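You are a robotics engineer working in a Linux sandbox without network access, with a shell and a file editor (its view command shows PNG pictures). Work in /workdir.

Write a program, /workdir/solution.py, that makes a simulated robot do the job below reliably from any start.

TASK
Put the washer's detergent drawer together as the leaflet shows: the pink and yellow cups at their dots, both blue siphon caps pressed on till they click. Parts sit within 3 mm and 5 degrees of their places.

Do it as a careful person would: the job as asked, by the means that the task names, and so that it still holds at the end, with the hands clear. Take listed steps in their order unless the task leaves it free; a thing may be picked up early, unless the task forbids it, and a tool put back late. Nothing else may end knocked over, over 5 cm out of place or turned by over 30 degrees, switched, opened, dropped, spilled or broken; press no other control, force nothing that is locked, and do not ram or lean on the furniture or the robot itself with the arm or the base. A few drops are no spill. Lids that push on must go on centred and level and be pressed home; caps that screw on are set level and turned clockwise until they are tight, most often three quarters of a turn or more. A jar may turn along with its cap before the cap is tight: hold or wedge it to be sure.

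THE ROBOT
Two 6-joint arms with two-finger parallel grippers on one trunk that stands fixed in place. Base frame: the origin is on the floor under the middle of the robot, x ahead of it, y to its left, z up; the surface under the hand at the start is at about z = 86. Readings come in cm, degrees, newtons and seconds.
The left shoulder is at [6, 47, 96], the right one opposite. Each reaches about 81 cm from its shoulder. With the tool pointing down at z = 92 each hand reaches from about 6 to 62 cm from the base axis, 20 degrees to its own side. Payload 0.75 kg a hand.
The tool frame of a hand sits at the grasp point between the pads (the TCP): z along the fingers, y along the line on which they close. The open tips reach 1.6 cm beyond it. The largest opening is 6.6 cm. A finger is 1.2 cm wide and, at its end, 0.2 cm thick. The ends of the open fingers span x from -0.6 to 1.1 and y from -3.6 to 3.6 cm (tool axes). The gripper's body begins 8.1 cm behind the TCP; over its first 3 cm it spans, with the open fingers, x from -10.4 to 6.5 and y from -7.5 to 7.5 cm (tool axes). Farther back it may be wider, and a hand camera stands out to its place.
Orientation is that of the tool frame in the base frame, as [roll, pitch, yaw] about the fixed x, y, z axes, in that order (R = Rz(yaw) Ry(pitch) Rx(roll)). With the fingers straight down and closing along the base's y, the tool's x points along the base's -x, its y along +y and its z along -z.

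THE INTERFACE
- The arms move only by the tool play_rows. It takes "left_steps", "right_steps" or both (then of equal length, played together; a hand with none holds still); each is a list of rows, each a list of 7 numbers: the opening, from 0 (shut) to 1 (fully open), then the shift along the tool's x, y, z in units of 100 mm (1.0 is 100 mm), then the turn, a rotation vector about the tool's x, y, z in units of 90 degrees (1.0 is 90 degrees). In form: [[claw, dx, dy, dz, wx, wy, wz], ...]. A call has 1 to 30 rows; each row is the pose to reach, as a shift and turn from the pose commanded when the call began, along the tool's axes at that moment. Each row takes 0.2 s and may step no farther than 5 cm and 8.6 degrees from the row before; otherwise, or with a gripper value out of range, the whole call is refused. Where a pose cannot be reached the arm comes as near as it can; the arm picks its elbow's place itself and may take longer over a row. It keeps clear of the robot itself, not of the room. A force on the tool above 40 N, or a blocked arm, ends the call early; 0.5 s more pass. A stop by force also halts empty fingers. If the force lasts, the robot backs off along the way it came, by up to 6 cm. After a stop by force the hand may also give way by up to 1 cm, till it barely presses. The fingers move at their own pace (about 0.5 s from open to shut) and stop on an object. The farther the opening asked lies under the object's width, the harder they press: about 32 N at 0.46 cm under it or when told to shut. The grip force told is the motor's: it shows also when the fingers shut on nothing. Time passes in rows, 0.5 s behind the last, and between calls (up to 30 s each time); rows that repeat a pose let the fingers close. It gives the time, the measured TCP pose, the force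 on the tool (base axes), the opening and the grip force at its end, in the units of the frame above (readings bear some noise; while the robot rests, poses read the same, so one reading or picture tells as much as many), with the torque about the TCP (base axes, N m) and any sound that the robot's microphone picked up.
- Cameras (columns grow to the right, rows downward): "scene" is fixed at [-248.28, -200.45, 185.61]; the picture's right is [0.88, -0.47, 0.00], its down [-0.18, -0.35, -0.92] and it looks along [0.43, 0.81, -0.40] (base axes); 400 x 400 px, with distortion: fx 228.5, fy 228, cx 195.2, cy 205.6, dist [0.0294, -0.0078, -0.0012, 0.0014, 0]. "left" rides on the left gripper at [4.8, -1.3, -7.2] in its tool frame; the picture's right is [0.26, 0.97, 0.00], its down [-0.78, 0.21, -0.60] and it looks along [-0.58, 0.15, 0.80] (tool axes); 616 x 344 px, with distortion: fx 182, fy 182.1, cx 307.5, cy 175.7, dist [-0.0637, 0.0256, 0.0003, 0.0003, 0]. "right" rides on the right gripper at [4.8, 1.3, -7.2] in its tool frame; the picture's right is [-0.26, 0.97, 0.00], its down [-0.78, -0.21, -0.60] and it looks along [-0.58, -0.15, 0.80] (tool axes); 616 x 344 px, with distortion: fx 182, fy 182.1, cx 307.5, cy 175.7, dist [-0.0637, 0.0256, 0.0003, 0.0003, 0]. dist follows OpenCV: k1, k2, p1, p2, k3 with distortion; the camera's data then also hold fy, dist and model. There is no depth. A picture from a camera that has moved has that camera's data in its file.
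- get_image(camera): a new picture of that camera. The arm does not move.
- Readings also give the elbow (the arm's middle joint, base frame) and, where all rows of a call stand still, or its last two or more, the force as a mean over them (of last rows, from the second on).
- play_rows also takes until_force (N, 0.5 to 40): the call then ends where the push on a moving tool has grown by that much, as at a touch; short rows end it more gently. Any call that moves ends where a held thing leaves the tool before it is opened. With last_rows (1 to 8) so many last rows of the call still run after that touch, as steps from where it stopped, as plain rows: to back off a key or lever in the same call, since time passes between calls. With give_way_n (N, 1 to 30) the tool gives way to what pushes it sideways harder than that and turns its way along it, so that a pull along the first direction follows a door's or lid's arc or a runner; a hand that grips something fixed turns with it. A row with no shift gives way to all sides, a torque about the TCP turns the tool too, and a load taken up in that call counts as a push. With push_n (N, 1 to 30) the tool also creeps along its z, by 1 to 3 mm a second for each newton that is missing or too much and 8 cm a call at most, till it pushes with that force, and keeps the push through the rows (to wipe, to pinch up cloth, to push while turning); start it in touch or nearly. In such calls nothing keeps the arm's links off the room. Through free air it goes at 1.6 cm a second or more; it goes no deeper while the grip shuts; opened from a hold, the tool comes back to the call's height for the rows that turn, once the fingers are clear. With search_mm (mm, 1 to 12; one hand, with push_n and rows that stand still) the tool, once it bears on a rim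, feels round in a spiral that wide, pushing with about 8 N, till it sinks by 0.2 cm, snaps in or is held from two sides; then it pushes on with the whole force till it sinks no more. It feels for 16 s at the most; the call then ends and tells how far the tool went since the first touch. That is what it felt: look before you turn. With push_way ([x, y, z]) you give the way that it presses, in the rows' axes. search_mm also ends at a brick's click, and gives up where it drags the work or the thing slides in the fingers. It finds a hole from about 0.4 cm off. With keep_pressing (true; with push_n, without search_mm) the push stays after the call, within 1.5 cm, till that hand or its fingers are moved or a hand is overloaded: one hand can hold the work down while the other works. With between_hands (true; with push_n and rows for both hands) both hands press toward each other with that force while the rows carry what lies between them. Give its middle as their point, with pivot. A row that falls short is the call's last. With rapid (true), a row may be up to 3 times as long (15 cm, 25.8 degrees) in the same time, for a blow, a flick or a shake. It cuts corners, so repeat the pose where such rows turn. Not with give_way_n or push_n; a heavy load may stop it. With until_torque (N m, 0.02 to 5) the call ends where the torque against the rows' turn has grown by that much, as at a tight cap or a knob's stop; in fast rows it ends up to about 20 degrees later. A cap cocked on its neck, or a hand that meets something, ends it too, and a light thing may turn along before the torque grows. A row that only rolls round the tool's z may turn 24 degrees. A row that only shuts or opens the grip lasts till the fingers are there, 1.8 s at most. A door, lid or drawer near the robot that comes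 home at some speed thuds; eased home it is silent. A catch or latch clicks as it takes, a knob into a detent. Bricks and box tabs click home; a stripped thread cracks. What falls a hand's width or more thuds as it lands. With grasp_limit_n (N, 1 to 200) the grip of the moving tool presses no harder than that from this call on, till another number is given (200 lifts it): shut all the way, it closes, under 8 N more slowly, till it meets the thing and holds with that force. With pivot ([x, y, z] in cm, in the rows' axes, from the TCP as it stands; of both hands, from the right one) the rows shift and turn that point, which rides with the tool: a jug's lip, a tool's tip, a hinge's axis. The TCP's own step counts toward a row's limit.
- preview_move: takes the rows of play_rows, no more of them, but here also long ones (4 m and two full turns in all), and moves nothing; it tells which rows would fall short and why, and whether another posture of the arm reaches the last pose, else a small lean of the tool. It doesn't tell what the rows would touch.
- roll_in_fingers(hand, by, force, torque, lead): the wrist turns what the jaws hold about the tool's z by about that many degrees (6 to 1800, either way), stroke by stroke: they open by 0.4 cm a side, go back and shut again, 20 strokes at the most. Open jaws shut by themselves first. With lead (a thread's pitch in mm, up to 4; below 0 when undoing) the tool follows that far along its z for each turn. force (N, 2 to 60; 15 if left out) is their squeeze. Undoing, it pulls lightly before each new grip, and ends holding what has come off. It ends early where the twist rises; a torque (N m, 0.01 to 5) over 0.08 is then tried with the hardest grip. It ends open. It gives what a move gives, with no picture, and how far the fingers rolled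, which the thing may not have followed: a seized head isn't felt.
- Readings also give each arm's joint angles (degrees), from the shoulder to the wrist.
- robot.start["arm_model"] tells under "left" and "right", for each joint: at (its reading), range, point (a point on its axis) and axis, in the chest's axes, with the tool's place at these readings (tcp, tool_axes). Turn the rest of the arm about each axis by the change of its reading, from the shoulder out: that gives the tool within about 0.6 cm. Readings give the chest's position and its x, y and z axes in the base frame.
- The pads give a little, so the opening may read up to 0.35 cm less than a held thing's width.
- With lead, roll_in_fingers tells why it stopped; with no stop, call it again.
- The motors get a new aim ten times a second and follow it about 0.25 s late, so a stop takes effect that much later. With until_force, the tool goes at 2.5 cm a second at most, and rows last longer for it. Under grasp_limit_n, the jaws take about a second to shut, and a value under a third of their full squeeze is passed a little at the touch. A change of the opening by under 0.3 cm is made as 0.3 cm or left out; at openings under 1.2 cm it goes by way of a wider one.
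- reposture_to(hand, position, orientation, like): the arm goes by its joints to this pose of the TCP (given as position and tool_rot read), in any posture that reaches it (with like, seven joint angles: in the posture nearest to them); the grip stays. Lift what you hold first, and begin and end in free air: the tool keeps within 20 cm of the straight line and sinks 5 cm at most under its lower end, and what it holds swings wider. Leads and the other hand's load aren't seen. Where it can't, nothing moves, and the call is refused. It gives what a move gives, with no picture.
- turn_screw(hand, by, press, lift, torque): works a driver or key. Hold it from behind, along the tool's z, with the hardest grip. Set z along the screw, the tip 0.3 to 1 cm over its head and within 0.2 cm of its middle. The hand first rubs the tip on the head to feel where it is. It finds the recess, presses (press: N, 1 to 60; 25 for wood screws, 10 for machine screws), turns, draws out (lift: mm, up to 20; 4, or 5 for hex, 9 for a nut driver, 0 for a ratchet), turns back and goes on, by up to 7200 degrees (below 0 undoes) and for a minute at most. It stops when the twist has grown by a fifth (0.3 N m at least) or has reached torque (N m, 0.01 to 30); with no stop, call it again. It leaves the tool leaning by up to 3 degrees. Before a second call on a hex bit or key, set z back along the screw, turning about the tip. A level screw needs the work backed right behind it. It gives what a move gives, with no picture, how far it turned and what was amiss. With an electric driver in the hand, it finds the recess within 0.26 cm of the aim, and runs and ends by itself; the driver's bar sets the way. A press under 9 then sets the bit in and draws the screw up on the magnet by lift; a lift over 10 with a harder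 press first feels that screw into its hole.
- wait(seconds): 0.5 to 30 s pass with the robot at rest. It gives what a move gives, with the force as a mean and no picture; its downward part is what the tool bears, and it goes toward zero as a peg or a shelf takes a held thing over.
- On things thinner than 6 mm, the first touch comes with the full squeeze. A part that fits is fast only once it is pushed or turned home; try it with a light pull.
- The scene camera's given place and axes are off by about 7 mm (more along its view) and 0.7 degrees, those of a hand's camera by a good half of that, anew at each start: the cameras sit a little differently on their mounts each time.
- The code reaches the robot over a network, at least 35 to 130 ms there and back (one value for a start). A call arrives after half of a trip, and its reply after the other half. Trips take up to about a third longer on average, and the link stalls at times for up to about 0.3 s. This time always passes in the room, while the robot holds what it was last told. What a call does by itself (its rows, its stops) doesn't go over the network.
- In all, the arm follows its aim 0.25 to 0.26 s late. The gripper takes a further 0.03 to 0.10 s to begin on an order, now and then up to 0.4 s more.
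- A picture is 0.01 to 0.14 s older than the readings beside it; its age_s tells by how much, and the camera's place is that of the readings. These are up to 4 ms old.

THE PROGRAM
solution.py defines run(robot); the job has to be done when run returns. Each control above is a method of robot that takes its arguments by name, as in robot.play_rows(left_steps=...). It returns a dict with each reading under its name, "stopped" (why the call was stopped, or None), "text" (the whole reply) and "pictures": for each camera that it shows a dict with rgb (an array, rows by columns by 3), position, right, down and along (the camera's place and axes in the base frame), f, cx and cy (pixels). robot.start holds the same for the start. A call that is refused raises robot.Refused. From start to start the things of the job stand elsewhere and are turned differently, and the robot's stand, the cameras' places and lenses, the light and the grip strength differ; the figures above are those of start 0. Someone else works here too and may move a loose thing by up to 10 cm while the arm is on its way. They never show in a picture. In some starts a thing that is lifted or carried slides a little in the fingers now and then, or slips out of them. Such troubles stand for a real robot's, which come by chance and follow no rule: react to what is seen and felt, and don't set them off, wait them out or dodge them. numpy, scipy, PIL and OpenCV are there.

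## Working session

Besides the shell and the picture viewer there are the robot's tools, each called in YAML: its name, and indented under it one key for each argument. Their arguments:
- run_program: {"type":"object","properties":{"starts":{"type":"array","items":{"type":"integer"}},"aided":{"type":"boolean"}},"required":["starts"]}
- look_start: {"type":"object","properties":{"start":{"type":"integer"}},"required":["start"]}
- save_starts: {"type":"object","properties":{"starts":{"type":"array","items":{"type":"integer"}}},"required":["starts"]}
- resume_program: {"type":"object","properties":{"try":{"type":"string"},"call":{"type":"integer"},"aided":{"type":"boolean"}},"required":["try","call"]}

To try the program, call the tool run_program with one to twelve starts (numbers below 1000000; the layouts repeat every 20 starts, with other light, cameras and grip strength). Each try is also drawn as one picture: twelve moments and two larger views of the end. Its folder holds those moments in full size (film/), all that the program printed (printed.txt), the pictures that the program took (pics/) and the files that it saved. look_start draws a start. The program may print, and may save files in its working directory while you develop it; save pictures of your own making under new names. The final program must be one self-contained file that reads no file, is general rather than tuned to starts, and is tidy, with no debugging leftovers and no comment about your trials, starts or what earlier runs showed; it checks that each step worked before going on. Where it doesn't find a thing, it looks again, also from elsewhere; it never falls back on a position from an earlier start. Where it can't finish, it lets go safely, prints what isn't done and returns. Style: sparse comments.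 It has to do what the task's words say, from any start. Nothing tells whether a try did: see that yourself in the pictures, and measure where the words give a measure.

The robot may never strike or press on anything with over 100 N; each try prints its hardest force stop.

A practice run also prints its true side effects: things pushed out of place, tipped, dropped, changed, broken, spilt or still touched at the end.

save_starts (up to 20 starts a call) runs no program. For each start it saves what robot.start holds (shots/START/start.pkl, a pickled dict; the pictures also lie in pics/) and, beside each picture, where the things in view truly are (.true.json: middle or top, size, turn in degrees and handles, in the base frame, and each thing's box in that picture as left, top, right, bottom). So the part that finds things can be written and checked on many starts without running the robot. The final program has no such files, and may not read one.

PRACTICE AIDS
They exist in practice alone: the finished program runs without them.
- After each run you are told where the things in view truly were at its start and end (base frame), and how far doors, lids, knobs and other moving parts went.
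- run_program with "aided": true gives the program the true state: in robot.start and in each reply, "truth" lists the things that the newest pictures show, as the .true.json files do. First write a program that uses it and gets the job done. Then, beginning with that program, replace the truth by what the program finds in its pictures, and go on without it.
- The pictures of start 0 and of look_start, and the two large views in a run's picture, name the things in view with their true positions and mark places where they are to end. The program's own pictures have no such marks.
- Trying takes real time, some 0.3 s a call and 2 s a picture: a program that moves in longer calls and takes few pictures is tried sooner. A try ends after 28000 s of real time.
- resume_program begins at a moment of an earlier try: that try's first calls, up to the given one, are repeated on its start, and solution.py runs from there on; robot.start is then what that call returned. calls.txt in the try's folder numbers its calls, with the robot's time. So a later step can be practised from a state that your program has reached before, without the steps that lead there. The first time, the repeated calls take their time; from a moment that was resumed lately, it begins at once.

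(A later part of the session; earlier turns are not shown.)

run_program:
  starts: [200,201,202,203,204,205,206,207,208,209,210,211]

```text
start 200: the program ran to its end; ended at 610 s after 362 calls; force stops 0; side effects: none; picture: runs/036_start200/film.png
truly, at the start (base frame, cm): detergent drawer shell middle [48.5, 22.5, 88.6], turned 88.0 degrees; softener cup middle [34.9, 24.5, 87.7], turned 176.0 degrees; bleach cup middle [33.2, 16.6, 87.7], turned -88.0 degrees; liquid gate middle [36.2, -11.6, 89.4], turned -114.0 degrees; strainer plate middle [34.4, -15.8, 89.4], turned -114.0 degrees; cup cover middle [52.3, -8.6, 87.2], turned -95.0 degrees; front panel middle [44.2, -10.3, 89.5], turned 2.0 degrees; siphon cap middle [32.1, 9.7, 86.9], turned -28.0 degrees; siphon cap middle [36.7, -0.5, 86.9], turned -27.0 degrees; drying block middle [35.3, -13.7, 86.8], turned -114.0 degrees; detergent drawer leaflet middle [43.4, -43.7, 99.3], turned -90.0 degrees; bath thermometer middle [60.0, 30.6, 86.8], turned -90.0 degrees; battery tester middle [62.0, -1.0, 87.9], turned -90.0 degrees; denture middle [63.8, 12.2, 86.7], turned -75.0 degrees; brush head middle [73.8, 20.0, 107.5], turned to -0.0 degrees (shut 0.0, open 360.0)
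truly, at the end (base frame, cm): detergent drawer shell middle [33.6, 6.3, 88.6], turned 88.0 degrees; softener cup middle [30.5, 0.3, 88.1], turned -92.0 degrees; bleach cup middle [30.7, 7.2, 88.1], turned -92.0 degrees; liquid gate middle [36.5, 4.6, 89.4], turned -92.0 degrees; strainer plate middle [31.1, 15.7, 89.3], turned -92.0 degrees; cup cover middle [30.6, 3.8, 91.7], turned -92.0 degrees; front panel middle [33.2, -5.5, 89.5], turned 88.0 degrees; siphon cap middle [30.5, 0.3, 89.0], turned 57.0 degrees; siphon cap middle [30.7, 7.2, 89.0], turned 140.0 degrees; detergent drawer leaflet middle [43.4, -43.7, 99.3], turned -90.0 degrees; drying block middle [35.3, -13.7, 86.8], turned -113.0 degrees
truly, parts that move: brush head turns from 0 (shut) to 360 (open) degrees: -0 at the start, -0 to -0 on the way, -0 at the end; top middle right bench drawer slides from 0 (shut) to 368 (open) mm: 0 at the start, 0 to 0 on the way, 0 at the end; thermometer button slides from 0 (shut) to 4 (open) mm: -0 at the start, -0 to -0 on the way, -0 at the end; toothbrush button slides from 0 (shut) to 4 (open) mm: -0 at the start, -0 to -0 on the way, -0 at the end; top right bench drawer slides from 0 (shut) to 368 (open) mm: 0 at the start, 0 to 0 on the way, 0 at the end
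All parts are fitted.

start 201: the program ran to its end; ended at 615 s after 344 calls; force stops 0; side effects: none; picture: runs/036_start201/film.png
truly, at the start (base frame, cm): detergent drawer shell middle [42.5, 22.5, 88.6], turned -95.0 degrees; softener cup middle [40.3, 40.2, 87.7], turned -72.0 degrees; bleach cup middle [28.8, 28.1, 87.7], turned -85.0 degrees; liquid gate middle [32.0, 2.3, 89.4], turned -91.0 degrees; strainer plate middle [31.9, -2.3, 89.4], turned -91.0 degrees; cup cover middle [45.2, 0.8, 87.2], turned -95.0 degrees; front panel middle [38.3, -3.4, 89.5], turned 0.0 degrees; siphon cap middle [26.4, 14.9, 86.9], turned -122.0 degrees; siphon cap middle [24.1, 7.1, 86.9], turned -16.0 degrees; detergent drawer leaflet middle [39.1, -34.0, 99.3], turned -91.0 degrees; bath thermometer middle [55.0, 40.6, 86.8], turned -90.0 degrees; denture middle [58.8, 22.2, 86.7], turned -75.0 degrees; drying block middle [32.0, 0.0, 86.8], turned -91.0 degrees; brush head middle [68.8, 30.0, 107.5], turned to -0.0 degrees (shut 0.0, open 360.0); top middle right bench drawer middle [44.0, 18.4, 71.1], slid to 0.0 (shut 0.0, open 36.8); electric toothbrush middle [70.0, 30.0, 97.2], turned -90.0 degrees
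truly, at the end (base frame, cm): detergent drawer shell middle [42.1, 21.6, 88.6], turned -90.0 degrees; softener cup middle [44.9, 27.8, 88.1], turned -90.0 degrees; bleach cup middle [44.9, 20.8, 88.1], turned -90.0 degrees; liquid gate middle [39.1, 23.2, 89.4], turned -91.0 degrees; strainer plate middle [45.0, 12.4, 89.3], turned -90.0 degrees; cup cover middle [45.0, 24.2, 91.7], turned 90.0 degrees; front panel middle [42.0, 33.4, 89.5], turned -90.0 degrees; siphon cap middle [44.9, 20.8, 89.0], turned -150.0 degrees; siphon cap middle [44.9, 27.8, 89.0], turned -169.0 degrees; detergent drawer leaflet middle [39.1, -34.0, 99.3], turned -91.0 degrees; thermometer button middle [55.0, 36.2, 87.9], slid to -0.0 (shut 0.0, open 0.4); bath thermometer middle [55.0, 40.6, 86.8], turned -90.0 degrees; water jug middle [58.6, 55.2, 94.0], turned -150.0 degrees
truly, parts that move: brush head turns from 0 (shut) to 360 (open) degrees: -0 at the start, -0 to -0 on the way, -0 at the end; top middle right bench drawer slides from 0 (shut) to 368 (open) mm: 0 at the start, 0 to 0 on the way, 0 at the end; thermometer button slides from 0 (shut) to 4 (open) mm: -0 at the start, -0 to -0 on the way, -0 at the end; toothbrush button slides from 0 (shut) to 4 (open) mm: -0 at the start, -0 to -0 on the way, -0 at the end; humidifier dial turns from 0 (shut) to 90 (open) degrees: 0 at the start, 0 to 0 on the way, 0 at the end; top right bench drawer slides from 0 (shut) to 368 (open) mm: 0 at the start, 0 to 0 on the way, 0 at the end; next dose button slides from 0 (shut) to 4 (open) mm: -0 at the start, -0 to -0 on the way, -0 at the end
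All parts are fitted.

start 202: the program ran to its end; ended at 1583 s after 736 calls; force stops 0; side effects: none; picture: runs/036_start202/film.png
truly, at the start (base frame, cm): detergent drawer shell middle [52.3, 13.3, 88.6], turned -91.0 degrees; softener cup middle [39.0, 27.0, 87.7], turned 128.0 degrees; bleach cup middle [39.0, 10.5, 87.7], turned -90.0 degrees; liquid gate middle [39.2, -9.7, 89.4], turned -85.0 degrees; strainer plate middle [39.6, -14.2, 89.4], turned -85.0 degrees; cup cover middle [56.6, -8.8, 87.2], turned -89.0 degrees; siphon cap middle [35.5, 1.9, 86.9], turned -120.0 degrees; siphon cap middle [40.7, 1.0, 86.9], turned -128.0 degrees; detergent drawer leaflet middle [48.4, -43.7, 99.3], turned -90.0 degrees; drying block middle [39.4, -12.0, 86.8], turned -85.0 degrees
truly, at the end (base frame, cm): detergent drawer shell middle [40.0, 8.4, 88.6], turned 86.0 degrees; softener cup middle [36.7, 2.4, 88.1], turned -94.0 degrees; bleach cup middle [37.2, 9.4, 88.1], turned 86.0 degrees; strainer plate middle [37.8, 17.9, 89.3], turned 86.0 degrees; cup cover middle [37.0, 6.0, 91.7], turned 86.0 degrees; front panel middle [39.3, -3.4, 89.5], turned 86.0 degrees; siphon cap middle [36.7, 2.4, 89.0], turned 36.0 degrees; detergent drawer leaflet middle [48.4, -43.8, 99.3], turned -90.0 degrees; drying block middle [39.3, -11.9, 86.8], turned -84.0 degrees
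truly, parts that move: top middle right bench drawer slides from 0 (shut) to 368 (open) mm: 0 at the start, 0 to 0 on the way, 0 at the end; toothbrush button slides from 0 (shut) to 4 (open) mm: -0 at the start, -0 to -0 on the way, -0 at the end; top middle left bench drawer slides from 0 (shut) to 368 (open) mm: 0 at the start, 0 to 0 on the way, 0 at the end; brush head turns from 0 (shut) to 360 (open) degrees: -0 at the start, -0 to -0 on the way, -0 at the end; thermometer button slides from 0 (shut) to 4 (open) mm: -0 at the start, -0 to -0 on the way, -0 at the end; top right bench drawer slides from 0 (shut) to 368 (open) mm: 0 at the start, 0 to 0 on the way, 0 at the end; next dose button slides from 0 (shut) to 4 (open) mm: -0 at the start, -0 to -0 on the way, -0 at the end
Not done: panel. Last trouble: the panel does not go in.

start 203: the program ran to its end; ended at 1092 s after 668 calls; force stops 0; side effects: none; picture: runs/036_start203/film.png
truly, at the start (base frame, cm): detergent drawer shell middle [43.2, 16.2, 88.6], turned -101.0 degrees; softener cup middle [27.5, 30.0, 87.7], turned 29.0 degrees; bleach cup middle [28.9, 19.0, 87.7], turned 61.0 degrees; liquid gate middle [31.5, -12.1, 89.4], turned -104.0 degrees; strainer plate middle [30.4, -16.6, 89.4], turned -104.0 degrees; cup cover middle [44.4, -12.0, 87.2], turned -91.0 degrees; front panel middle [37.9, -5.1, 89.5], turned 1.0 degrees; siphon cap middle [27.3, 4.0, 86.9], turned -110.0 degrees; siphon cap middle [28.7, -4.8, 86.9], turned 147.0 degrees; drying block middle [30.9, -14.4, 86.8], turned -104.0 degrees; bath thermometer middle [55.0, 30.6, 86.8], turned -90.0 degrees; denture middle [58.8, 12.2, 86.7], turned -75.0 degrees; battery tester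 middle [57.0, -1.0, 87.9], turned -90.0 degrees; top middle right bench drawer middle [44.0, 8.4, 71.1], slid to 0.0 (shut 0.0, open 36.8); detergent drawer leaflet middle [39.4, -43.3, 99.3], turned -91.0 degrees; electric toothbrush middle [70.0, 20.0, 97.2], turned -90.0 degrees
truly, at the end (base frame, cm): detergent drawer shell middle [46.4, 12.4, 88.6], turned -109.0 degrees; softener cup middle [51.1, 17.3, 88.1], turned 71.0 degrees; bleach cup middle [48.8, 10.7, 88.1], turned 71.0 degrees; liquid gate middle [44.0, 14.9, 89.4], turned -109.0 degrees; strainer plate middle [46.0, 2.7, 89.3], turned 71.0 degrees; cup cover middle [49.9, 13.9, 91.7], turned -109.0 degrees; front panel middle [50.2, 23.5, 89.5], turned -109.0 degrees; siphon cap middle [48.8, 10.7, 89.0], turned -161.0 degrees; siphon cap middle [51.1, 17.3, 89.0], turned 160.0 degrees; detergent drawer leaflet middle [39.4, -43.3, 99.3], turned -91.0 degrees; drying block middle [31.0, -14.4, 86.8], turned -104.0 degrees; water jug middle [58.6, 45.2, 94.0], turned -150.0 degrees; wet hairbrush middle [56.0, -30.1, 87.6], turned -84.0 degrees
truly, parts that move: top middle right bench drawer slides from 0 (shut) to 368 (open) mm: 0 at the start, 0 to 0 on the way, 0 at the end; thermometer button slides from 0 (shut) to 4 (open) mm: -0 at the start, -0 to -0 on the way, -0 at the end; brush head turns from 0 (shut) to 360 (open) degrees: -0 at the start, -0 to -0 on the way, -0 at the end; top middle left bench drawer slides from 0 (shut) to 368 (open) mm: 0 at the start, 0 to 0 on the way, 0 at the end; toothbrush button slides from 0 (shut) to 4 (open) mm: -0 at the start, -0 to -0 on the way, -0 at the end; top right bench drawer slides from 0 (shut) to 368 (open) mm: 0 at the start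, 0 to 0 on the way, 0 at the end; next dose button slides from 0 (shut) to 4 (open) mm: -0 at the start, -0 to -0 on the way, -0 at the end
All parts are fitted.

start 204: the program ran to its end; ended at 751 s after 404 calls; force stops 0; side effects: none; picture: runs/036_start204/film.png
truly, at the start (base frame, cm): detergent drawer shell middle [53.8, 10.1, 88.6], turned -97.0 degrees; softener cup middle [38.2, 27.3, 87.7], turned -115.0 degrees; bleach cup middle [40.6, 15.7, 87.7], turned -108.0 degrees; liquid gate middle [45.0, -10.2, 89.4], turned -94.0 degrees; strainer plate middle [44.7, -14.8, 89.4], turned -94.0 degrees; cup cover middle [58.9, -13.4, 87.2], turned -175.0 degrees; front panel middle [43.7, -4.9, 89.5], turned -88.0 degrees; siphon cap middle [40.0, 8.5, 86.9], turned -72.0 degrees; drying block middle [44.9, -12.5, 86.8], turned -94.0 degrees; detergent drawer leaflet middle [48.9, -41.7, 99.3], turned -91.0 degrees
truly, at the end (base frame, cm): detergent drawer shell middle [45.2, 8.6, 88.6], turned -165.0 degrees; softener cup middle [51.9, 7.4, 88.1], turned -165.0 degrees; bleach cup middle [45.1, 5.6, 88.1], turned -165.0 degrees; liquid gate middle [45.9, 11.8, 89.4], turned -165.0 degrees; strainer plate middle [37.0, 3.4, 89.4], turned 15.0 degrees; cup cover middle [48.5, 6.4, 91.7], turned 15.0 degrees; front panel middle [56.6, 11.6, 89.5], turned -165.0 degrees; siphon cap middle [51.9, 7.4, 89.0], turned -16.0 degrees; siphon cap middle [45.1, 5.6, 89.0], turned 169.0 degrees; detergent drawer leaflet middle [48.9, -41.7, 99.3], turned -91.0 degrees; drying block middle [44.9, -12.6, 86.8], turned -92.0 degrees
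truly, parts that move: top middle right bench drawer slides from 0 (shut) to 368 (open) mm: 0 at the start, 0 to 0 on the way, 0 at the end; top middle left bench drawer slides from 0 (shut) to 368 (open) mm: 0 at the start, 0 to 0 on the way, 0 at the end; brush head turns from 0 (shut) to 360 (open) degrees: -0 at the start, -0 to -0 on the way, -0 at the end; thermometer button slides from 0 (shut) to 4 (open) mm: -0 at the start, -0 to -0 on the way, -0 at the end; toothbrush button slides from 0 (shut) to 4 (open) mm: -0 at the start, -0 to -0 on the way, -0 at the end; top right bench drawer slides from 0 (shut) to 368 (open) mm: 0 at the start, 0 to 0 on the way, 0 at the end
All parts are fitted.

start 205: the program ran to its end; ended at 620 s after 373 calls; force stops 0; side effects: none; picture: runs/036_start205/film.png
truly, at the start (base frame, cm): detergent drawer shell middle [41.0, 13.0, 88.6], turned -89.0 degrees; softener cup middle [28.9, 24.1, 87.7], turned -95.0 degrees; bleach cup middle [29.4, 14.1, 87.7], turned -88.0 degrees; liquid gate middle [31.1, -6.0, 89.4], turned -110.0 degrees; strainer plate middle [29.5, -10.4, 89.4], turned -110.0 degrees; cup cover middle [51.0, -12.5, 87.2], turned 0.0 degrees; front panel middle [39.7, -12.0, 89.5], turned 4.0 degrees; siphon cap middle [31.5, 8.3, 87.8], turned -75.0 degrees; siphon cap middle [25.1, 6.4, 86.9], turned -106.0 degrees; drying block middle [30.3, -8.2, 86.8], turned -110.0 degrees; thermometer button middle [55.0, 26.2, 87.9], slid to -0.0 (shut 0.0, open 0.4); bath thermometer middle [55.0, 30.6, 86.8], turned -90.0 degrees; battery tester middle [57.0, -1.0, 87.9], turned -90.0 degrees; denture middle [58.8, 12.2, 86.7], turned -75.0 degrees; brush head middle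 [68.8, 20.0, 107.5], turned to -0.0 degrees (shut 0.0, open 360.0); top middle right bench drawer middle [44.0, 8.4, 71.1], slid to 0.0 (shut 0.0, open 36.8)
truly, at the end (base frame, cm): detergent drawer shell middle [40.5, 13.1, 88.6], turned -90.0 degrees; softener cup middle [43.3, 19.3, 88.1], turned -90.0 degrees; bleach cup middle [43.4, 12.4, 88.1], turned -90.0 degrees; liquid gate middle [37.5, 14.7, 89.4], turned -90.0 degrees; strainer plate middle [43.4, 3.9, 89.3], turned -90.0 degrees; cup cover middle [43.4, 15.7, 91.7], turned 90.0 degrees; front panel middle [40.5, 24.9, 89.5], turned -90.0 degrees; siphon cap middle [43.3, 19.3, 89.0], turned -130.0 degrees; siphon cap middle [43.4, 12.4, 89.0], turned 69.0 degrees; detergent drawer leaflet middle [38.4, -43.7, 99.3], turned -90.0 degrees; water jug middle [58.6, 45.2, 94.0], turned -150.0 degrees; wet hairbrush middle [56.0, -30.1, 87.6], turned -84.0 degrees; drying block middle [30.4, -8.3, 86.8], turned -110.0 degrees
truly, parts that move: thermometer button slides from 0 (shut) to 4 (open) mm: -0 at the start, -0 to -0 on the way, -0 at the end; brush head turns from 0 (shut) to 360 (open) degrees: -0 at the start, -0 to -0 on the way, -0 at the end; top middle right bench drawer slides from 0 (shut) to 368 (open) mm: 0 at the start, 0 to 0 on the way, 0 at the end; toothbrush button slides from 0 (shut) to 4 (open) mm: -0 at the start, -0 to -0 on the way, -0 at the end; top right bench drawer slides from 0 (shut) to 368 (open) mm: 0 at the start, 0 to 0 on the way, 0 at the end; next dose button slides from 0 (shut) to 4 (open) mm: -0 at the start, -0 to -0 on the way, -0 at the end
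All parts are fitted.

start 206: the program ran to its end; ended at 716 s after 394 calls; force stops 0; side effects: none; picture: runs/036_start206/film.png
truly, at the start (base frame, cm): detergent drawer shell middle [47.1, 7.8, 88.6], turned -86.0 degrees; softener cup middle [45.7, 24.7, 87.7], turned -101.0 degrees; bleach cup middle [35.8, 6.5, 87.7], turned 9.0 degrees; liquid gate middle [34.0, -18.1, 89.4], turned -79.0 degrees; strainer plate middle [34.9, -22.6, 89.4], turned -79.0 degrees; cup cover middle [51.0, -14.7, 87.2], turned -89.0 degrees; front panel middle [42.9, -15.9, 89.5], turned -11.0 degrees; siphon cap middle [37.6, -6.6, 86.9], turned 92.0 degrees; siphon cap middle [31.9, -3.9, 86.9], turned 62.0 degrees; drying block middle [34.5, -20.3, 86.8], turned -79.0 degrees; battery tester middle [62.0, -6.0, 87.9], turned -90.0 degrees; bath thermometer middle [60.0, 25.6, 86.8], turned -90.0 degrees; denture middle [63.8, 7.2, 86.7], turned -75.0 degrees; top middle right bench drawer middle [49.0, 3.4, 71.1], slid to 0.0 (shut 0.0, open 36.8); detergent drawer leaflet middle [42.7, -49.0, 99.3], turned -90.0 degrees
truly, at the end (base frame, cm): detergent drawer shell middle [39.3, 4.4, 88.6], turned 142.0 degrees; softener cup middle [42.4, -1.6, 88.1], turned 142.0 degrees; bleach cup middle [36.9, 2.6, 88.1], turned -38.0 degrees; liquid gate middle [42.4, 5.8, 89.4], turned -38.0 degrees; strainer plate middle [30.3, 7.8, 89.4], turned -38.0 degrees; cup cover middle [39.6, 0.5, 91.7], turned -38.0 degrees; front panel middle [48.6, -2.9, 89.5], turned 142.0 degrees; siphon cap middle [42.4, -1.6, 89.0], turned 29.0 degrees; siphon cap middle [36.9, 2.6, 89.0], turned -4.0 degrees; detergent drawer leaflet middle [42.7,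 -49.0, 99.3], turned -90.0 degrees; drying block middle [34.5, -20.5, 86.8], turned -79.0 degrees
truly, parts that move: top middle right bench drawer slides from 0 (shut) to 368 (open) mm: 0 at the start, 0 to 0 on the way, 0 at the end; thermometer button slides from 0 (shut) to 4 (open) mm: -0 at the start, -0 to -0 on the way, -0 at the end; toothbrush button slides from 0 (shut) to 4 (open) mm: -0 at the start, -0 to -0 on the way, -0 at the end; brush head turns from 0 (shut) to 360 (open) degrees: -0 at the start, -0 to -0 on the way, -0 at the end; top right bench drawer slides from 0 (shut) to 368 (open) mm: 0 at the start, 0 to 0 on the way, 0 at the end
All parts are fitted.

start 207: the program ran to its end; ended at 635 s after 363 calls; force stops 0; side effects: none; picture: runs/036_start207/film.png
truly, at the start (base frame, cm): detergent drawer shell middle [44.0, 8.2, 88.6], turned 90.0 degrees; softener cup middle [43.3, 24.2, 87.7], turned -81.0 degrees; bleach cup middle [30.9, 8.8, 87.7], turned -106.0 degrees; liquid gate middle [29.0, -9.9, 89.4], turned -91.0 degrees; strainer plate middle [28.9, -14.5, 89.4], turned -91.0 degrees; cup cover middle [45.7, -17.5, 87.2], turned -90.0 degrees; front panel middle [38.5, -13.8, 89.5], turned 9.0 degrees; siphon cap middle [33.3, -1.6, 86.9], turned -61.0 degrees; siphon cap middle [27.2, -1.4, 86.9], turned 44.0 degrees; drying block middle [28.9, -12.2, 86.8], turned -91.0 degrees; battery tester middle [57.0, -6.0, 87.9], turned -90.0 degrees; detergent drawer leaflet middle [37.9, -48.3, 99.3], turned -89.0 degrees; bath thermometer middle [55.0, 25.6, 86.8], turned -90.0 degrees; denture middle [58.8, 7.2, 86.7], turned -75.0 degrees; dosing cup middle [64.0, -23.0, 88.0], turned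 -90.0 degrees; wet hairbrush middle [56.0, -35.1, 87.6], turned -84.0 degrees
truly, at the end (base frame, cm): detergent drawer shell middle [43.7, 8.4, 88.6], turned 89.0 degrees; softener cup middle [40.8, 2.4, 88.1], turned 89.0 degrees; bleach cup middle [40.9, 9.3, 88.1], turned -91.0 degrees; liquid gate middle [46.6, 6.8, 89.4], turned -91.0 degrees; strainer plate middle [41.1, 17.8, 89.3], turned -91.0 degrees; cup cover middle [40.8, 5.8, 91.7], turned 89.0 degrees; front panel middle [43.4, -3.4, 89.5], turned 89.0 degrees; siphon cap middle [40.8, 2.4, 89.0], turned -147.0 degrees; siphon cap middle [40.9, 9.3, 89.0], turned -21.0 degrees; detergent drawer leaflet middle [37.9, -48.3, 99.3], turned -89.0 degrees; drying block middle [28.8, -12.0, 86.8], turned -92.0 degrees; water jug middle [58.6, 40.2, 94.0], turned -150.0 degrees; bath thermometer middle [55.0, 25.6, 86.8], turned -90.0 degrees
truly, parts that move: brush head turns from 0 (shut) to 360 (open) degrees: -0 at the start, -0 to -0 on the way, -0 at the end; thermometer button slides from 0 (shut) to 4 (open) mm: -0 at the start, -0 to -0 on the way, -0 at the end; top middle right bench drawer slides from 0 (shut) to 368 (open) mm: 0 at the start, 0 to 0 on the way, 0 at the end; toothbrush button slides from 0 (shut) to 4 (open) mm: -0 at the start, -0 to -0 on the way, -0 at the end; top right bench drawer slides from 0 (shut) to 368 (open) mm: 0 at the start, 0 to 0 on the way, 0 at the end
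All parts are fitted.

start 208: the program ran to its end; ended at 915 s after 293 calls; force stops 0; side effects: none; picture: runs/036_start208/film.png
truly, at the start (base frame, cm): detergent drawer shell middle [43.2, 8.5, 88.6], turned -98.0 degrees; softener cup middle [30.6, 21.7, 87.7], turned -113.0 degrees; bleach cup middle [30.8, 11.1, 87.7], turned -93.0 degrees; liquid gate middle [30.1, -16.3, 89.4], turned -82.0 degrees; strainer plate middle [30.7, -20.8, 89.4], turned -82.0 degrees; cup cover middle [46.3, -15.5, 87.2], turned -91.0 degrees; front panel middle [39.1, -13.5, 89.5], turned 1.0 degrees; siphon cap middle [27.5, -3.8, 86.9], turned -17.0 degrees; siphon cap middle [27.4, 1.3, 86.9], turned 79.0 degrees; drying block middle [30.4, -18.5, 86.8], turned -82.0 degrees; detergent drawer leaflet middle [38.9, -48.6, 99.3], turned -93.0 degrees; battery tester middle [57.0, -6.0, 87.9], turned -90.0 degrees; denture middle [58.8, 7.2, 86.7], turned -75.0 degrees; bath thermometer middle [55.0, 25.6, 86.8], turned -90.0 degrees; wet hairbrush middle [56.0, -35.1, 87.6], turned -84.0 degrees; dosing cup middle [64.0, -23.0, 88.0], turned -90.0 degrees
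truly, at the end (base frame, cm): detergent drawer shell middle [38.4, 7.7, 88.6], turned -28.0 degrees; softener cup middle [34.3, 13.1, 88.1], turned -28.0 degrees; bleach cup middle [40.5, 9.5, 89.9], turned 156.0 degrees; liquid gate middle [30.1, -16.3, 89.4], turned -82.0 degrees; strainer plate middle [30.7, -20.8, 89.4], turned -82.0 degrees; cup cover middle [46.3, -15.5, 87.2], turned -91.0 degrees; front panel middle [39.1, -13.5, 89.5], turned 1.0 degrees; siphon cap middle [27.5, -3.8, 86.9], turned -17.0 degrees; siphon cap middle [27.4, 1.3, 86.9], turned 79.0 degrees; detergent drawer leaflet middle [38.9, -48.6, 99.3], turned -93.0 degrees; drying block middle [30.4, -18.5, 86.8], turned -82.0 degrees; water jug middle [58.6, 40.2, 94.0], turned -150.0 degrees; wet hairbrush middle [56.0, -35.1, 87.6], turned -84.0 degrees; bath thermometer middle [55.0, 25.6, 86.8], turned -90.0 degrees; thermometer button middle [55.0, 21.2, 87.9], slid to -0.0 (shut 0.0, open 0.4)
truly, parts that move: brush head turns from 0 (shut) to 360 (open) degrees: -0 at the start, -0 to -0 on the way, -0 at the end; top middle right bench drawer slides from 0 (shut) to 368 (open) mm: 0 at the start, 0 to 0 on the way, 0 at the end; thermometer button slides from 0 (shut) to 4 (open) mm: -0 at the start, -0 to -0 on the way, -0 at the end; toothbrush button slides from 0 (shut) to 4 (open) mm: -0 at the start, -0 to -0 on the way, -0 at the end; top middle left bench drawer slides from 0 (shut) to 368 (open) mm: 0 at the start, 0 to 0 on the way, 0 at the end
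Not done: yellow, cap 1, cap 2, cover, gate, strainer, panel. Last trouble: the shell is not where it was.

start 209: the program ran to its end; ended at 703 s after 385 calls; force stops 0; side effects: none; picture: runs/036_start209/film.png
truly, at the start (base frame, cm): detergent drawer shell middle [43.2, 9.5, 88.6], turned -99.0 degrees; softener cup middle [28.0, 23.3, 87.7], turned -139.0 degrees; bleach cup middle [28.1, 12.1, 87.7], turned -83.0 degrees; liquid gate middle [30.8, -12.5, 89.4], turned -78.0 degrees; strainer plate middle [31.8, -17.0, 89.4], turned -78.0 degrees; cup cover middle [45.7, -12.5, 87.2], turned -90.0 degrees; front panel middle [39.7, -13.1, 89.5], turned 0.0 degrees; siphon cap middle [30.2, 1.7, 86.9], turned -108.0 degrees; siphon cap middle [29.9, -5.1, 86.9], turned 129.0 degrees; drying block middle [31.3, -14.7, 86.8], turned -78.0 degrees; detergent drawer leaflet middle [38.4, -43.7, 99.3], turned -90.0 degrees; wet hairbrush middle [56.0, -30.1, 87.6], turned -84.0 degrees; battery tester middle [57.0, -1.0, 87.9], turned -90.0 degrees; denture middle [58.8, 12.2, 86.7], turned -75.0 degrees; dosing cup middle [64.0, -18.0, 88.0], turned -90.0 degrees; bath thermometer middle [55.0, 30.6, 86.8], turned -90.0 degrees
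truly, at the end (base frame, cm): detergent drawer shell middle [32.8, 8.8, 88.6], turned 85.0 degrees; softener cup middle [29.4, 2.9, 88.1], turned 85.0 degrees; bleach cup middle [29.9, 9.9, 88.1], turned 85.0 degrees; liquid gate middle [35.6, 7.0, 89.4], turned -95.0 degrees; strainer plate middle [30.8, 18.3, 89.3], turned -95.0 degrees; cup cover middle [29.8, 6.4, 91.7], turned -95.0 degrees; front panel middle [31.7, -2.9, 89.5], turned 85.0 degrees; siphon cap middle [29.9, 9.9, 89.0], turned -10.0 degrees; siphon cap middle [29.4, 2.9, 89.0], turned 144.0 degrees; detergent drawer leaflet middle [38.4, -43.7, 99.3], turned -90.0 degrees; drying block middle [31.3, -14.6, 86.8], turned -78.0 degrees; water jug middle [58.6, 45.2, 94.0], turned -150.0 degrees; wet hairbrush middle [56.0, -30.1, 87.6], turned -84.0 degrees
truly, parts that move: brush head turns from 0 (shut) to 360 (open) degrees: -0 at the start, -0 to -0 on the way, -0 at the end; thermometer button slides from 0 (shut) to 4 (open) mm: -0 at the start, -0 to -0 on the way, -0 at the end; top middle right bench drawer slides from 0 (shut) to 368 (open) mm: 0 at the start, 0 to 0 on the way, 0 at the end; top middle left bench drawer slides from 0 (shut) to 368 (open) mm: 0 at the start, 0 to 0 on the way, 0 at the end; toothbrush button slides from 0 (shut) to 4 (open) mm: -0 at the start, -0 to -0 on the way, -0 at the end; top right bench drawer slides from 0 (shut) to 368 (open) mm: 0 at the start, 0 to 0 on the way, 0 at the end
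All parts are fitted.

start 210: the program ran to its end; ended at 639 s after 356 calls; force stops 0; side effects: none; picture: runs/036_start210/film.png
truly, at the start (base frame, cm): detergent drawer shell middle [43.7, 13.0, 88.6], turned -89.0 degrees; softener cup middle [32.7, 25.6, 87.7], turned -83.0 degrees; bleach cup middle [30.5, 14.9, 87.7], turned -61.0 degrees; liquid gate middle [30.4, -9.1, 89.4], turned -74.0 degrees; strainer plate middle [31.7, -13.5, 89.4], turned -74.0 degrees; cup cover middle [46.0, -11.0, 87.2], turned -87.0 degrees; front panel middle [38.2, -12.6, 89.5], turned -1.0 degrees; siphon cap middle [29.3, 2.2, 86.9], turned -30.0 degrees; siphon cap middle [32.3, -3.1, 86.9], turned -162.0 degrees; drying block middle [31.1, -11.3, 86.8], turned -74.0 degrees; bath thermometer middle [55.0, 30.6, 86.8], turned -90.0 degrees; denture middle [58.8, 12.2, 86.7], turned -75.0 degrees; brush head middle [68.8, 20.0, 107.5], turned to -0.0 degrees (shut 0.0, open 360.0); battery tester middle [57.0, -1.0, 87.9], turned -90.0 degrees; detergent drawer leaflet middle [36.8, -43.6, 99.3], turned -87.0 degrees; top middle right bench drawer middle [44.0, 8.4, 71.1], slid to 0.0 (shut 0.0, open 36.8)
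truly, at the end (base frame, cm): detergent drawer shell middle [34.7, 8.7, 88.6], turned 145.0 degrees; softener cup middle [38.1, 2.8, 88.1], turned 145.0 degrees; bleach cup middle [32.3, 6.9, 88.1], turned -35.0 degrees; liquid gate middle [37.8, 10.2, 89.4], turned -35.0 degrees; strainer plate middle [25.5, 11.7, 89.4], turned -36.0 degrees; cup cover middle [35.2, 4.8, 91.7], turned -35.0 degrees; front panel middle [44.3, 1.9, 89.5], turned 145.0 degrees; siphon cap middle [38.1, 2.8, 89.0], turned 86.0 degrees; siphon cap middle [32.3, 6.9, 89.0], turned 25.0 degrees; detergent drawer leaflet middle [36.8, -43.6, 99.3], turned -87.0 degrees; drying block middle [31.1, -11.5, 86.8], turned -74.0 degrees; water jug middle [58.6, 45.2, 94.0], turned -150.0 degrees; thermometer button middle [55.0, 26.2, 87.9], slid to -0.0 (shut 0.0, open 0.4); bath thermometer middle [55.0, 30.6, 86.8], turned -90.0 degrees
truly, parts that move: brush head turns from 0 (shut) to 360 (open) degrees: -0 at the start, -0 to -0 on the way, -0 at the end; top middle right bench drawer slides from 0 (shut) to 368 (open) mm: 0 at the start, 0 to 0 on the way, 0 at the end; thermometer button slides from 0 (shut) to 4 (open) mm: -0 at the start, -0 to -0 on the way, -0 at the end; toothbrush button slides from 0 (shut) to 4 (open) mm: -0 at the start, -0 to -0 on the way, -0 at the end; top right bench drawer slides from 0 (shut) to 368 (open) mm: 0 at the start, 0 to 0 on the way, 0 at the end; next dose button slides from 0 (shut) to 4 (open) mm: -0 at the start, -0 to -0 on the way, -0 at the end
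All parts are fitted.

start 211: the program ran to its end; ended at 703 s after 445 calls; force stops 0; side effects: none; picture: runs/036_start211/film.png
truly, at the start (base frame, cm): detergent drawer shell middle [49.0, 20.0, 88.6], turned -90.0 degrees; softener cup middle [36.0, 27.1, 87.7], turned -81.0 degrees; bleach cup middle [36.8, 19.0, 87.7], turned -110.0 degrees; liquid gate middle [36.1, -1.5, 89.4], turned -86.0 degrees; strainer plate middle [36.5, -6.1, 89.4], turned -86.0 degrees; cup cover middle [50.3, -7.7, 87.2], turned -90.0 degrees; front panel middle [43.1, -8.9, 89.5], turned -1.0 degrees; siphon cap middle [41.0, 3.6, 86.9], turned -18.0 degrees; siphon cap middle [29.3, 12.4, 86.9], turned -122.0 degrees; drying block middle [36.3, -3.8, 86.8], turned -86.0 degrees; detergent drawer leaflet middle [42.7, -39.0, 99.3], turned -90.0 degrees; battery tester middle [62.0, 4.0, 87.9], turned -90.0 degrees; bath thermometer middle [60.0, 35.6, 86.8], turned -90.0 degrees; denture middle [63.8, 17.2, 86.7], turned -75.0 degrees; wet hairbrush middle [61.0, -25.1, 87.6], turned -84.0 degrees
truly, at the end (base frame, cm): detergent drawer shell middle [48.3, 20.4, 88.6], turned -93.0 degrees; softener cup middle [51.4, 26.4, 88.1], turned -93.0 degrees; bleach cup middle [51.1, 19.4, 88.1], turned -92.0 degrees; liquid gate middle [45.3, 22.0, 89.3], turned -93.0 degrees; strainer plate middle [50.8, 11.0, 89.3], turned -93.0 degrees; cup cover middle [51.3, 22.9, 91.7], turned -92.0 degrees; front panel middle [48.9, 32.1, 89.5], turned -93.0 degrees; siphon cap middle [51.1, 19.4, 89.0], turned -120.0 degrees; siphon cap middle [51.4, 26.4, 89.0], turned -123.0 degrees; detergent drawer leaflet middle [42.7, -39.0, 99.3], turned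 -90.0 degrees
truly, parts that move: top middle right bench drawer slides from 0 (shut) to 368 (open) mm: 0 at the start, 0 to 0 on the way, 0 at the end; thermometer button slides from 0 (shut) to 4 (open) mm: -0 at the start, -0 to -0 on the way, -0 at the end; toothbrush button slides from 0 (shut) to 4 (open) mm: -0 at the start, -0 to -0 on the way, -0 at the end; brush head turns from 0 (shut) to 360 (open) degrees: -0 at the start, -0 to -0 on the way, -0 at the end; top right bench drawer slides from 0 (shut) to 368 (open) mm: 0 at the start, 0 to 0 on the way, 0 at the end
All parts are fitted.
```

View /workdir/runs/036_start202/film.png

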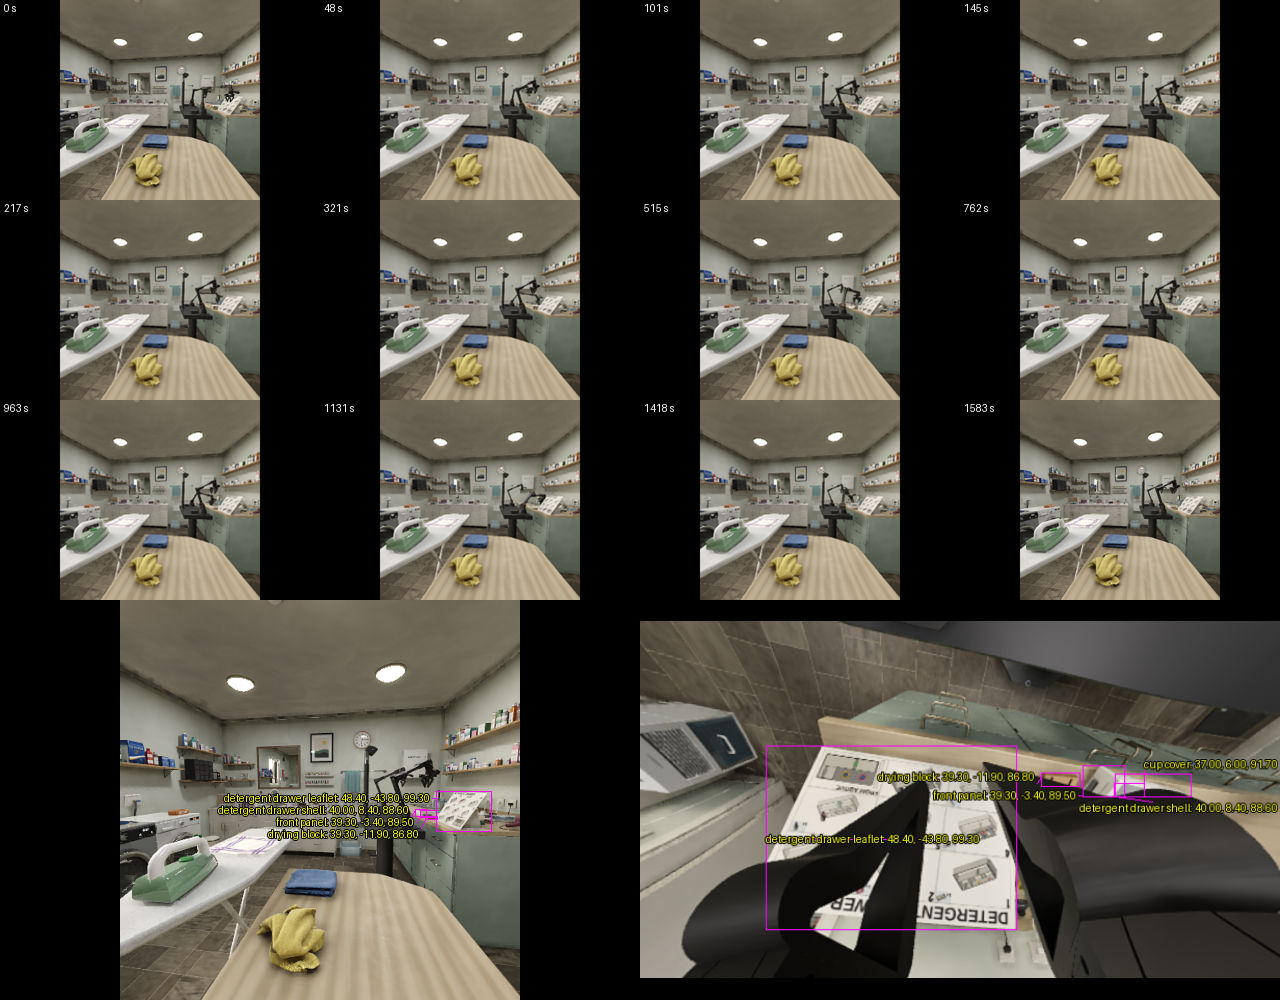

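View /workdir/runs/036_start208/film.png

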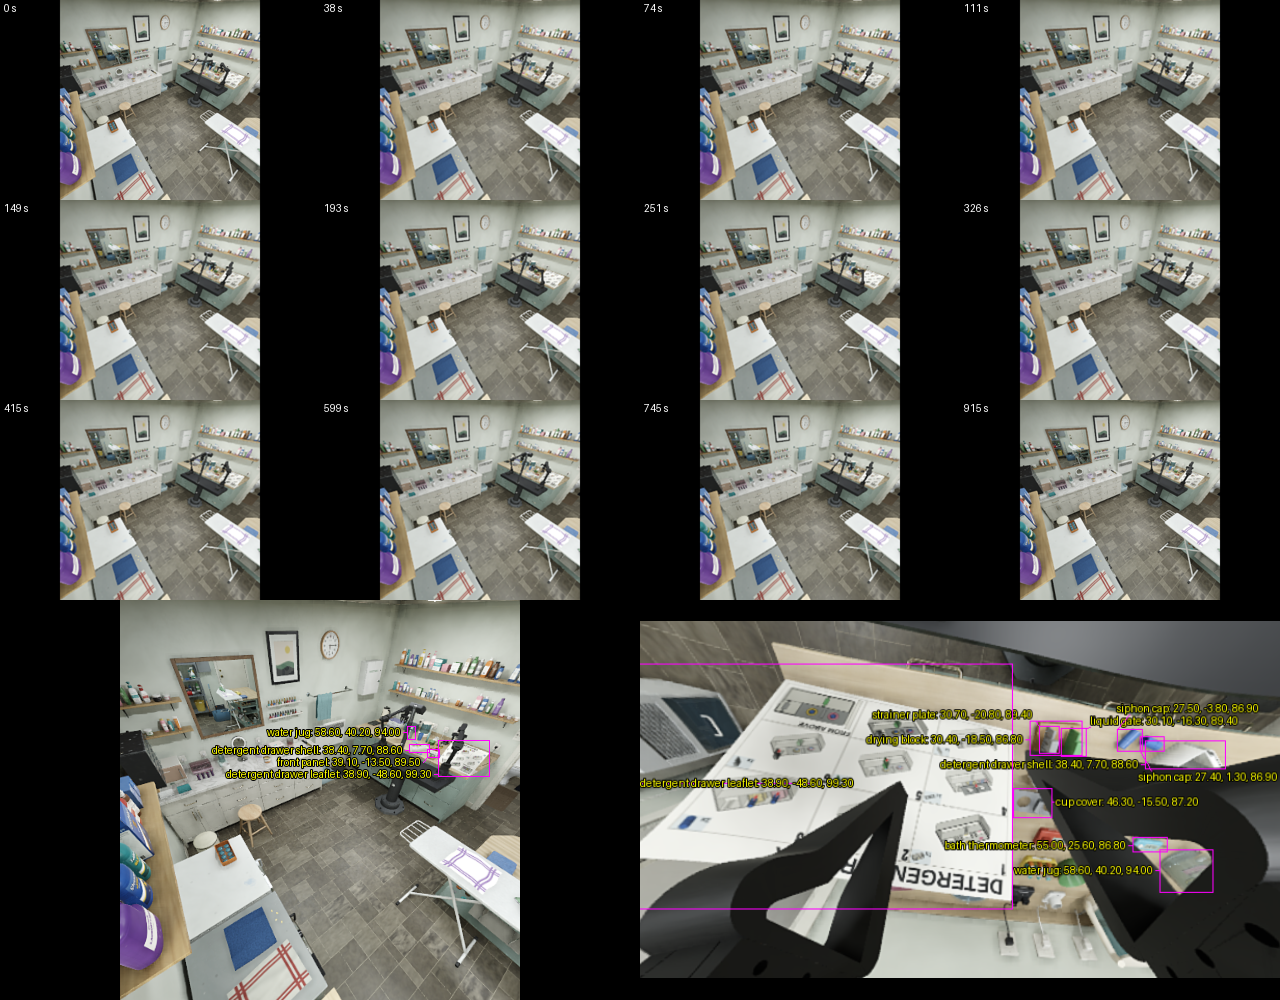

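```bash
cd /workdir && ls runs/036_start202 runs/036_start202/film && ls runs/036_start202/pics | wc -l && head -5 runs/036_start202/calls.txt && cat runs/036_start202/printed.txt; for s in 200 201 202 203 204 205 206 207 208 209 210 211; do echo $s $(grep -ci "thud" runs/036_start$s/calls.txt) $(grep -ci "left the\|leaves\|slip" runs/036_start$s/calls.txt); done
```

```text
runs/036_start202:
calls.txt
film
film.png
pics
printed.txt
solution.py

runs/036_start202/film:
00_0s.png
01_48s.png
02_101s.png
03_145s.png
04_217s.png
05_321s.png
06_515s.png
07_762s.png
08_963s.png
09_1131s.png
10_1418s.png
11_1583s.png
608
1 0.9 s reposture_to
2 2.5 s play_rows
3 3.4 s reposture_to
4 5.0 s play_rows
5 7.6 s play_rows
Not done: panel. Last trouble: the panel does not go in.
200 0 0
201 0 0
202 0 0
203 0 0
204 0 0
205 0 0
206 0 0
207 0 0
208 0 0
209 0 0
210 0 0
211 0 0
```

```bash
cd /workdir && ls runs/036_start208/pics | head -8; ls runs/036_start208/pics/*.png | wc -l; cat runs/036_start208/pics/$(ls runs/036_start208/pics | grep json | sed -n 20p) | head -40; cat dev/sheet.py 2>/dev/null | head -30; ls dev; wc -l src/*.py
```

```text
000_left.json
000_left.png
000_right.json
000_right.png
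000_scene.json
000_scene.png
009_right.json
009_right.png
86
{"position": [41.21, 13.66, 97.68], "right": [-0.0986, 0.9951, 0.0051], "down": [0.7216, 0.068, 0.689], "along": [0.6853, 0.0717, -0.7248], "f": 182.0, "cx": 307.5, "cy": 175.7, "fy": 182.1, "dist": [-0.0637, 0.0256, 0.0003, 0.0003, 0], "model": "radial", "age_s": 0.034}a1.py
a2.py
a3.py
a4.py
ana.py
base.py
build.sh
bundle.py
c1.py
c10.py
c11.py
c12.py
c13.py
c2.py
c3.py
c4.py
c5.py
c7.py
c8.py
c9.py
d1.py
d2.py
d3.py
d4.py
d5.py
d6.py
e1.py
e2.py
e3.py
e4.py
edit.py
f1.py
final.py
fing.pkl
fing.py
fing2.py
g1.py
g2.py
g3.py
g3s.py
geo.py
harness.py
last.py
lay.py
lf.py
lib.py
m0.png
m1.png
m1.py
m2.png
m2.py
m3.png
m3.py
m4.png
m4.py
m5.py
m6.py
meas.py
mont.py
moved.py
mv.py
n.sh
o1.py
ok.sh
p1.py
p2.py
p3.py
p4.py
p4.txt
p5.py
p6.py
p6.txt
q1.py
q2.py
q3.py
q4.py
q5.py
q6.py
q7.py
q8.py
q9.py
r1.py
r2.py
r3.py
r4.py
r5.py
r6.py
rel.py
replay.py
res.py
res2.py
rp1.txt
s1.py
sc.py
sh.pkl
sh2.pkl
sol_014.py
sv
sv.py
svA.txt
svB.txt
sv_old.txt
t1.py
t1.txt
t10.py
t11.py
t12.py
t2.py
t3.py
t4.py
t5.py
t6.py
t7.py
t8.py
t9.py
tr.py
v.png
v2.png
v3.png
x1.py
x2.py
x3.py
x4.py
x5.py
x6.py
x7.py
zoom.py
    82 src/a_math.py
    53 src/b_kin.py
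    82 src/c_shape.py
   170 src/d_view.py
    28 src/e_hand.py
   131 src/f_parts.py
   102 src/g_belief.py
   198 src/h_arm.py
   182 src/i_plan.py
   108 src/j_find.py
   176 src/k_world.py
   125 src/l_crew.py
   155 src/m_plan.py
   194 src/n_hands.py
   213 src/o_job.py
  1999 total
```

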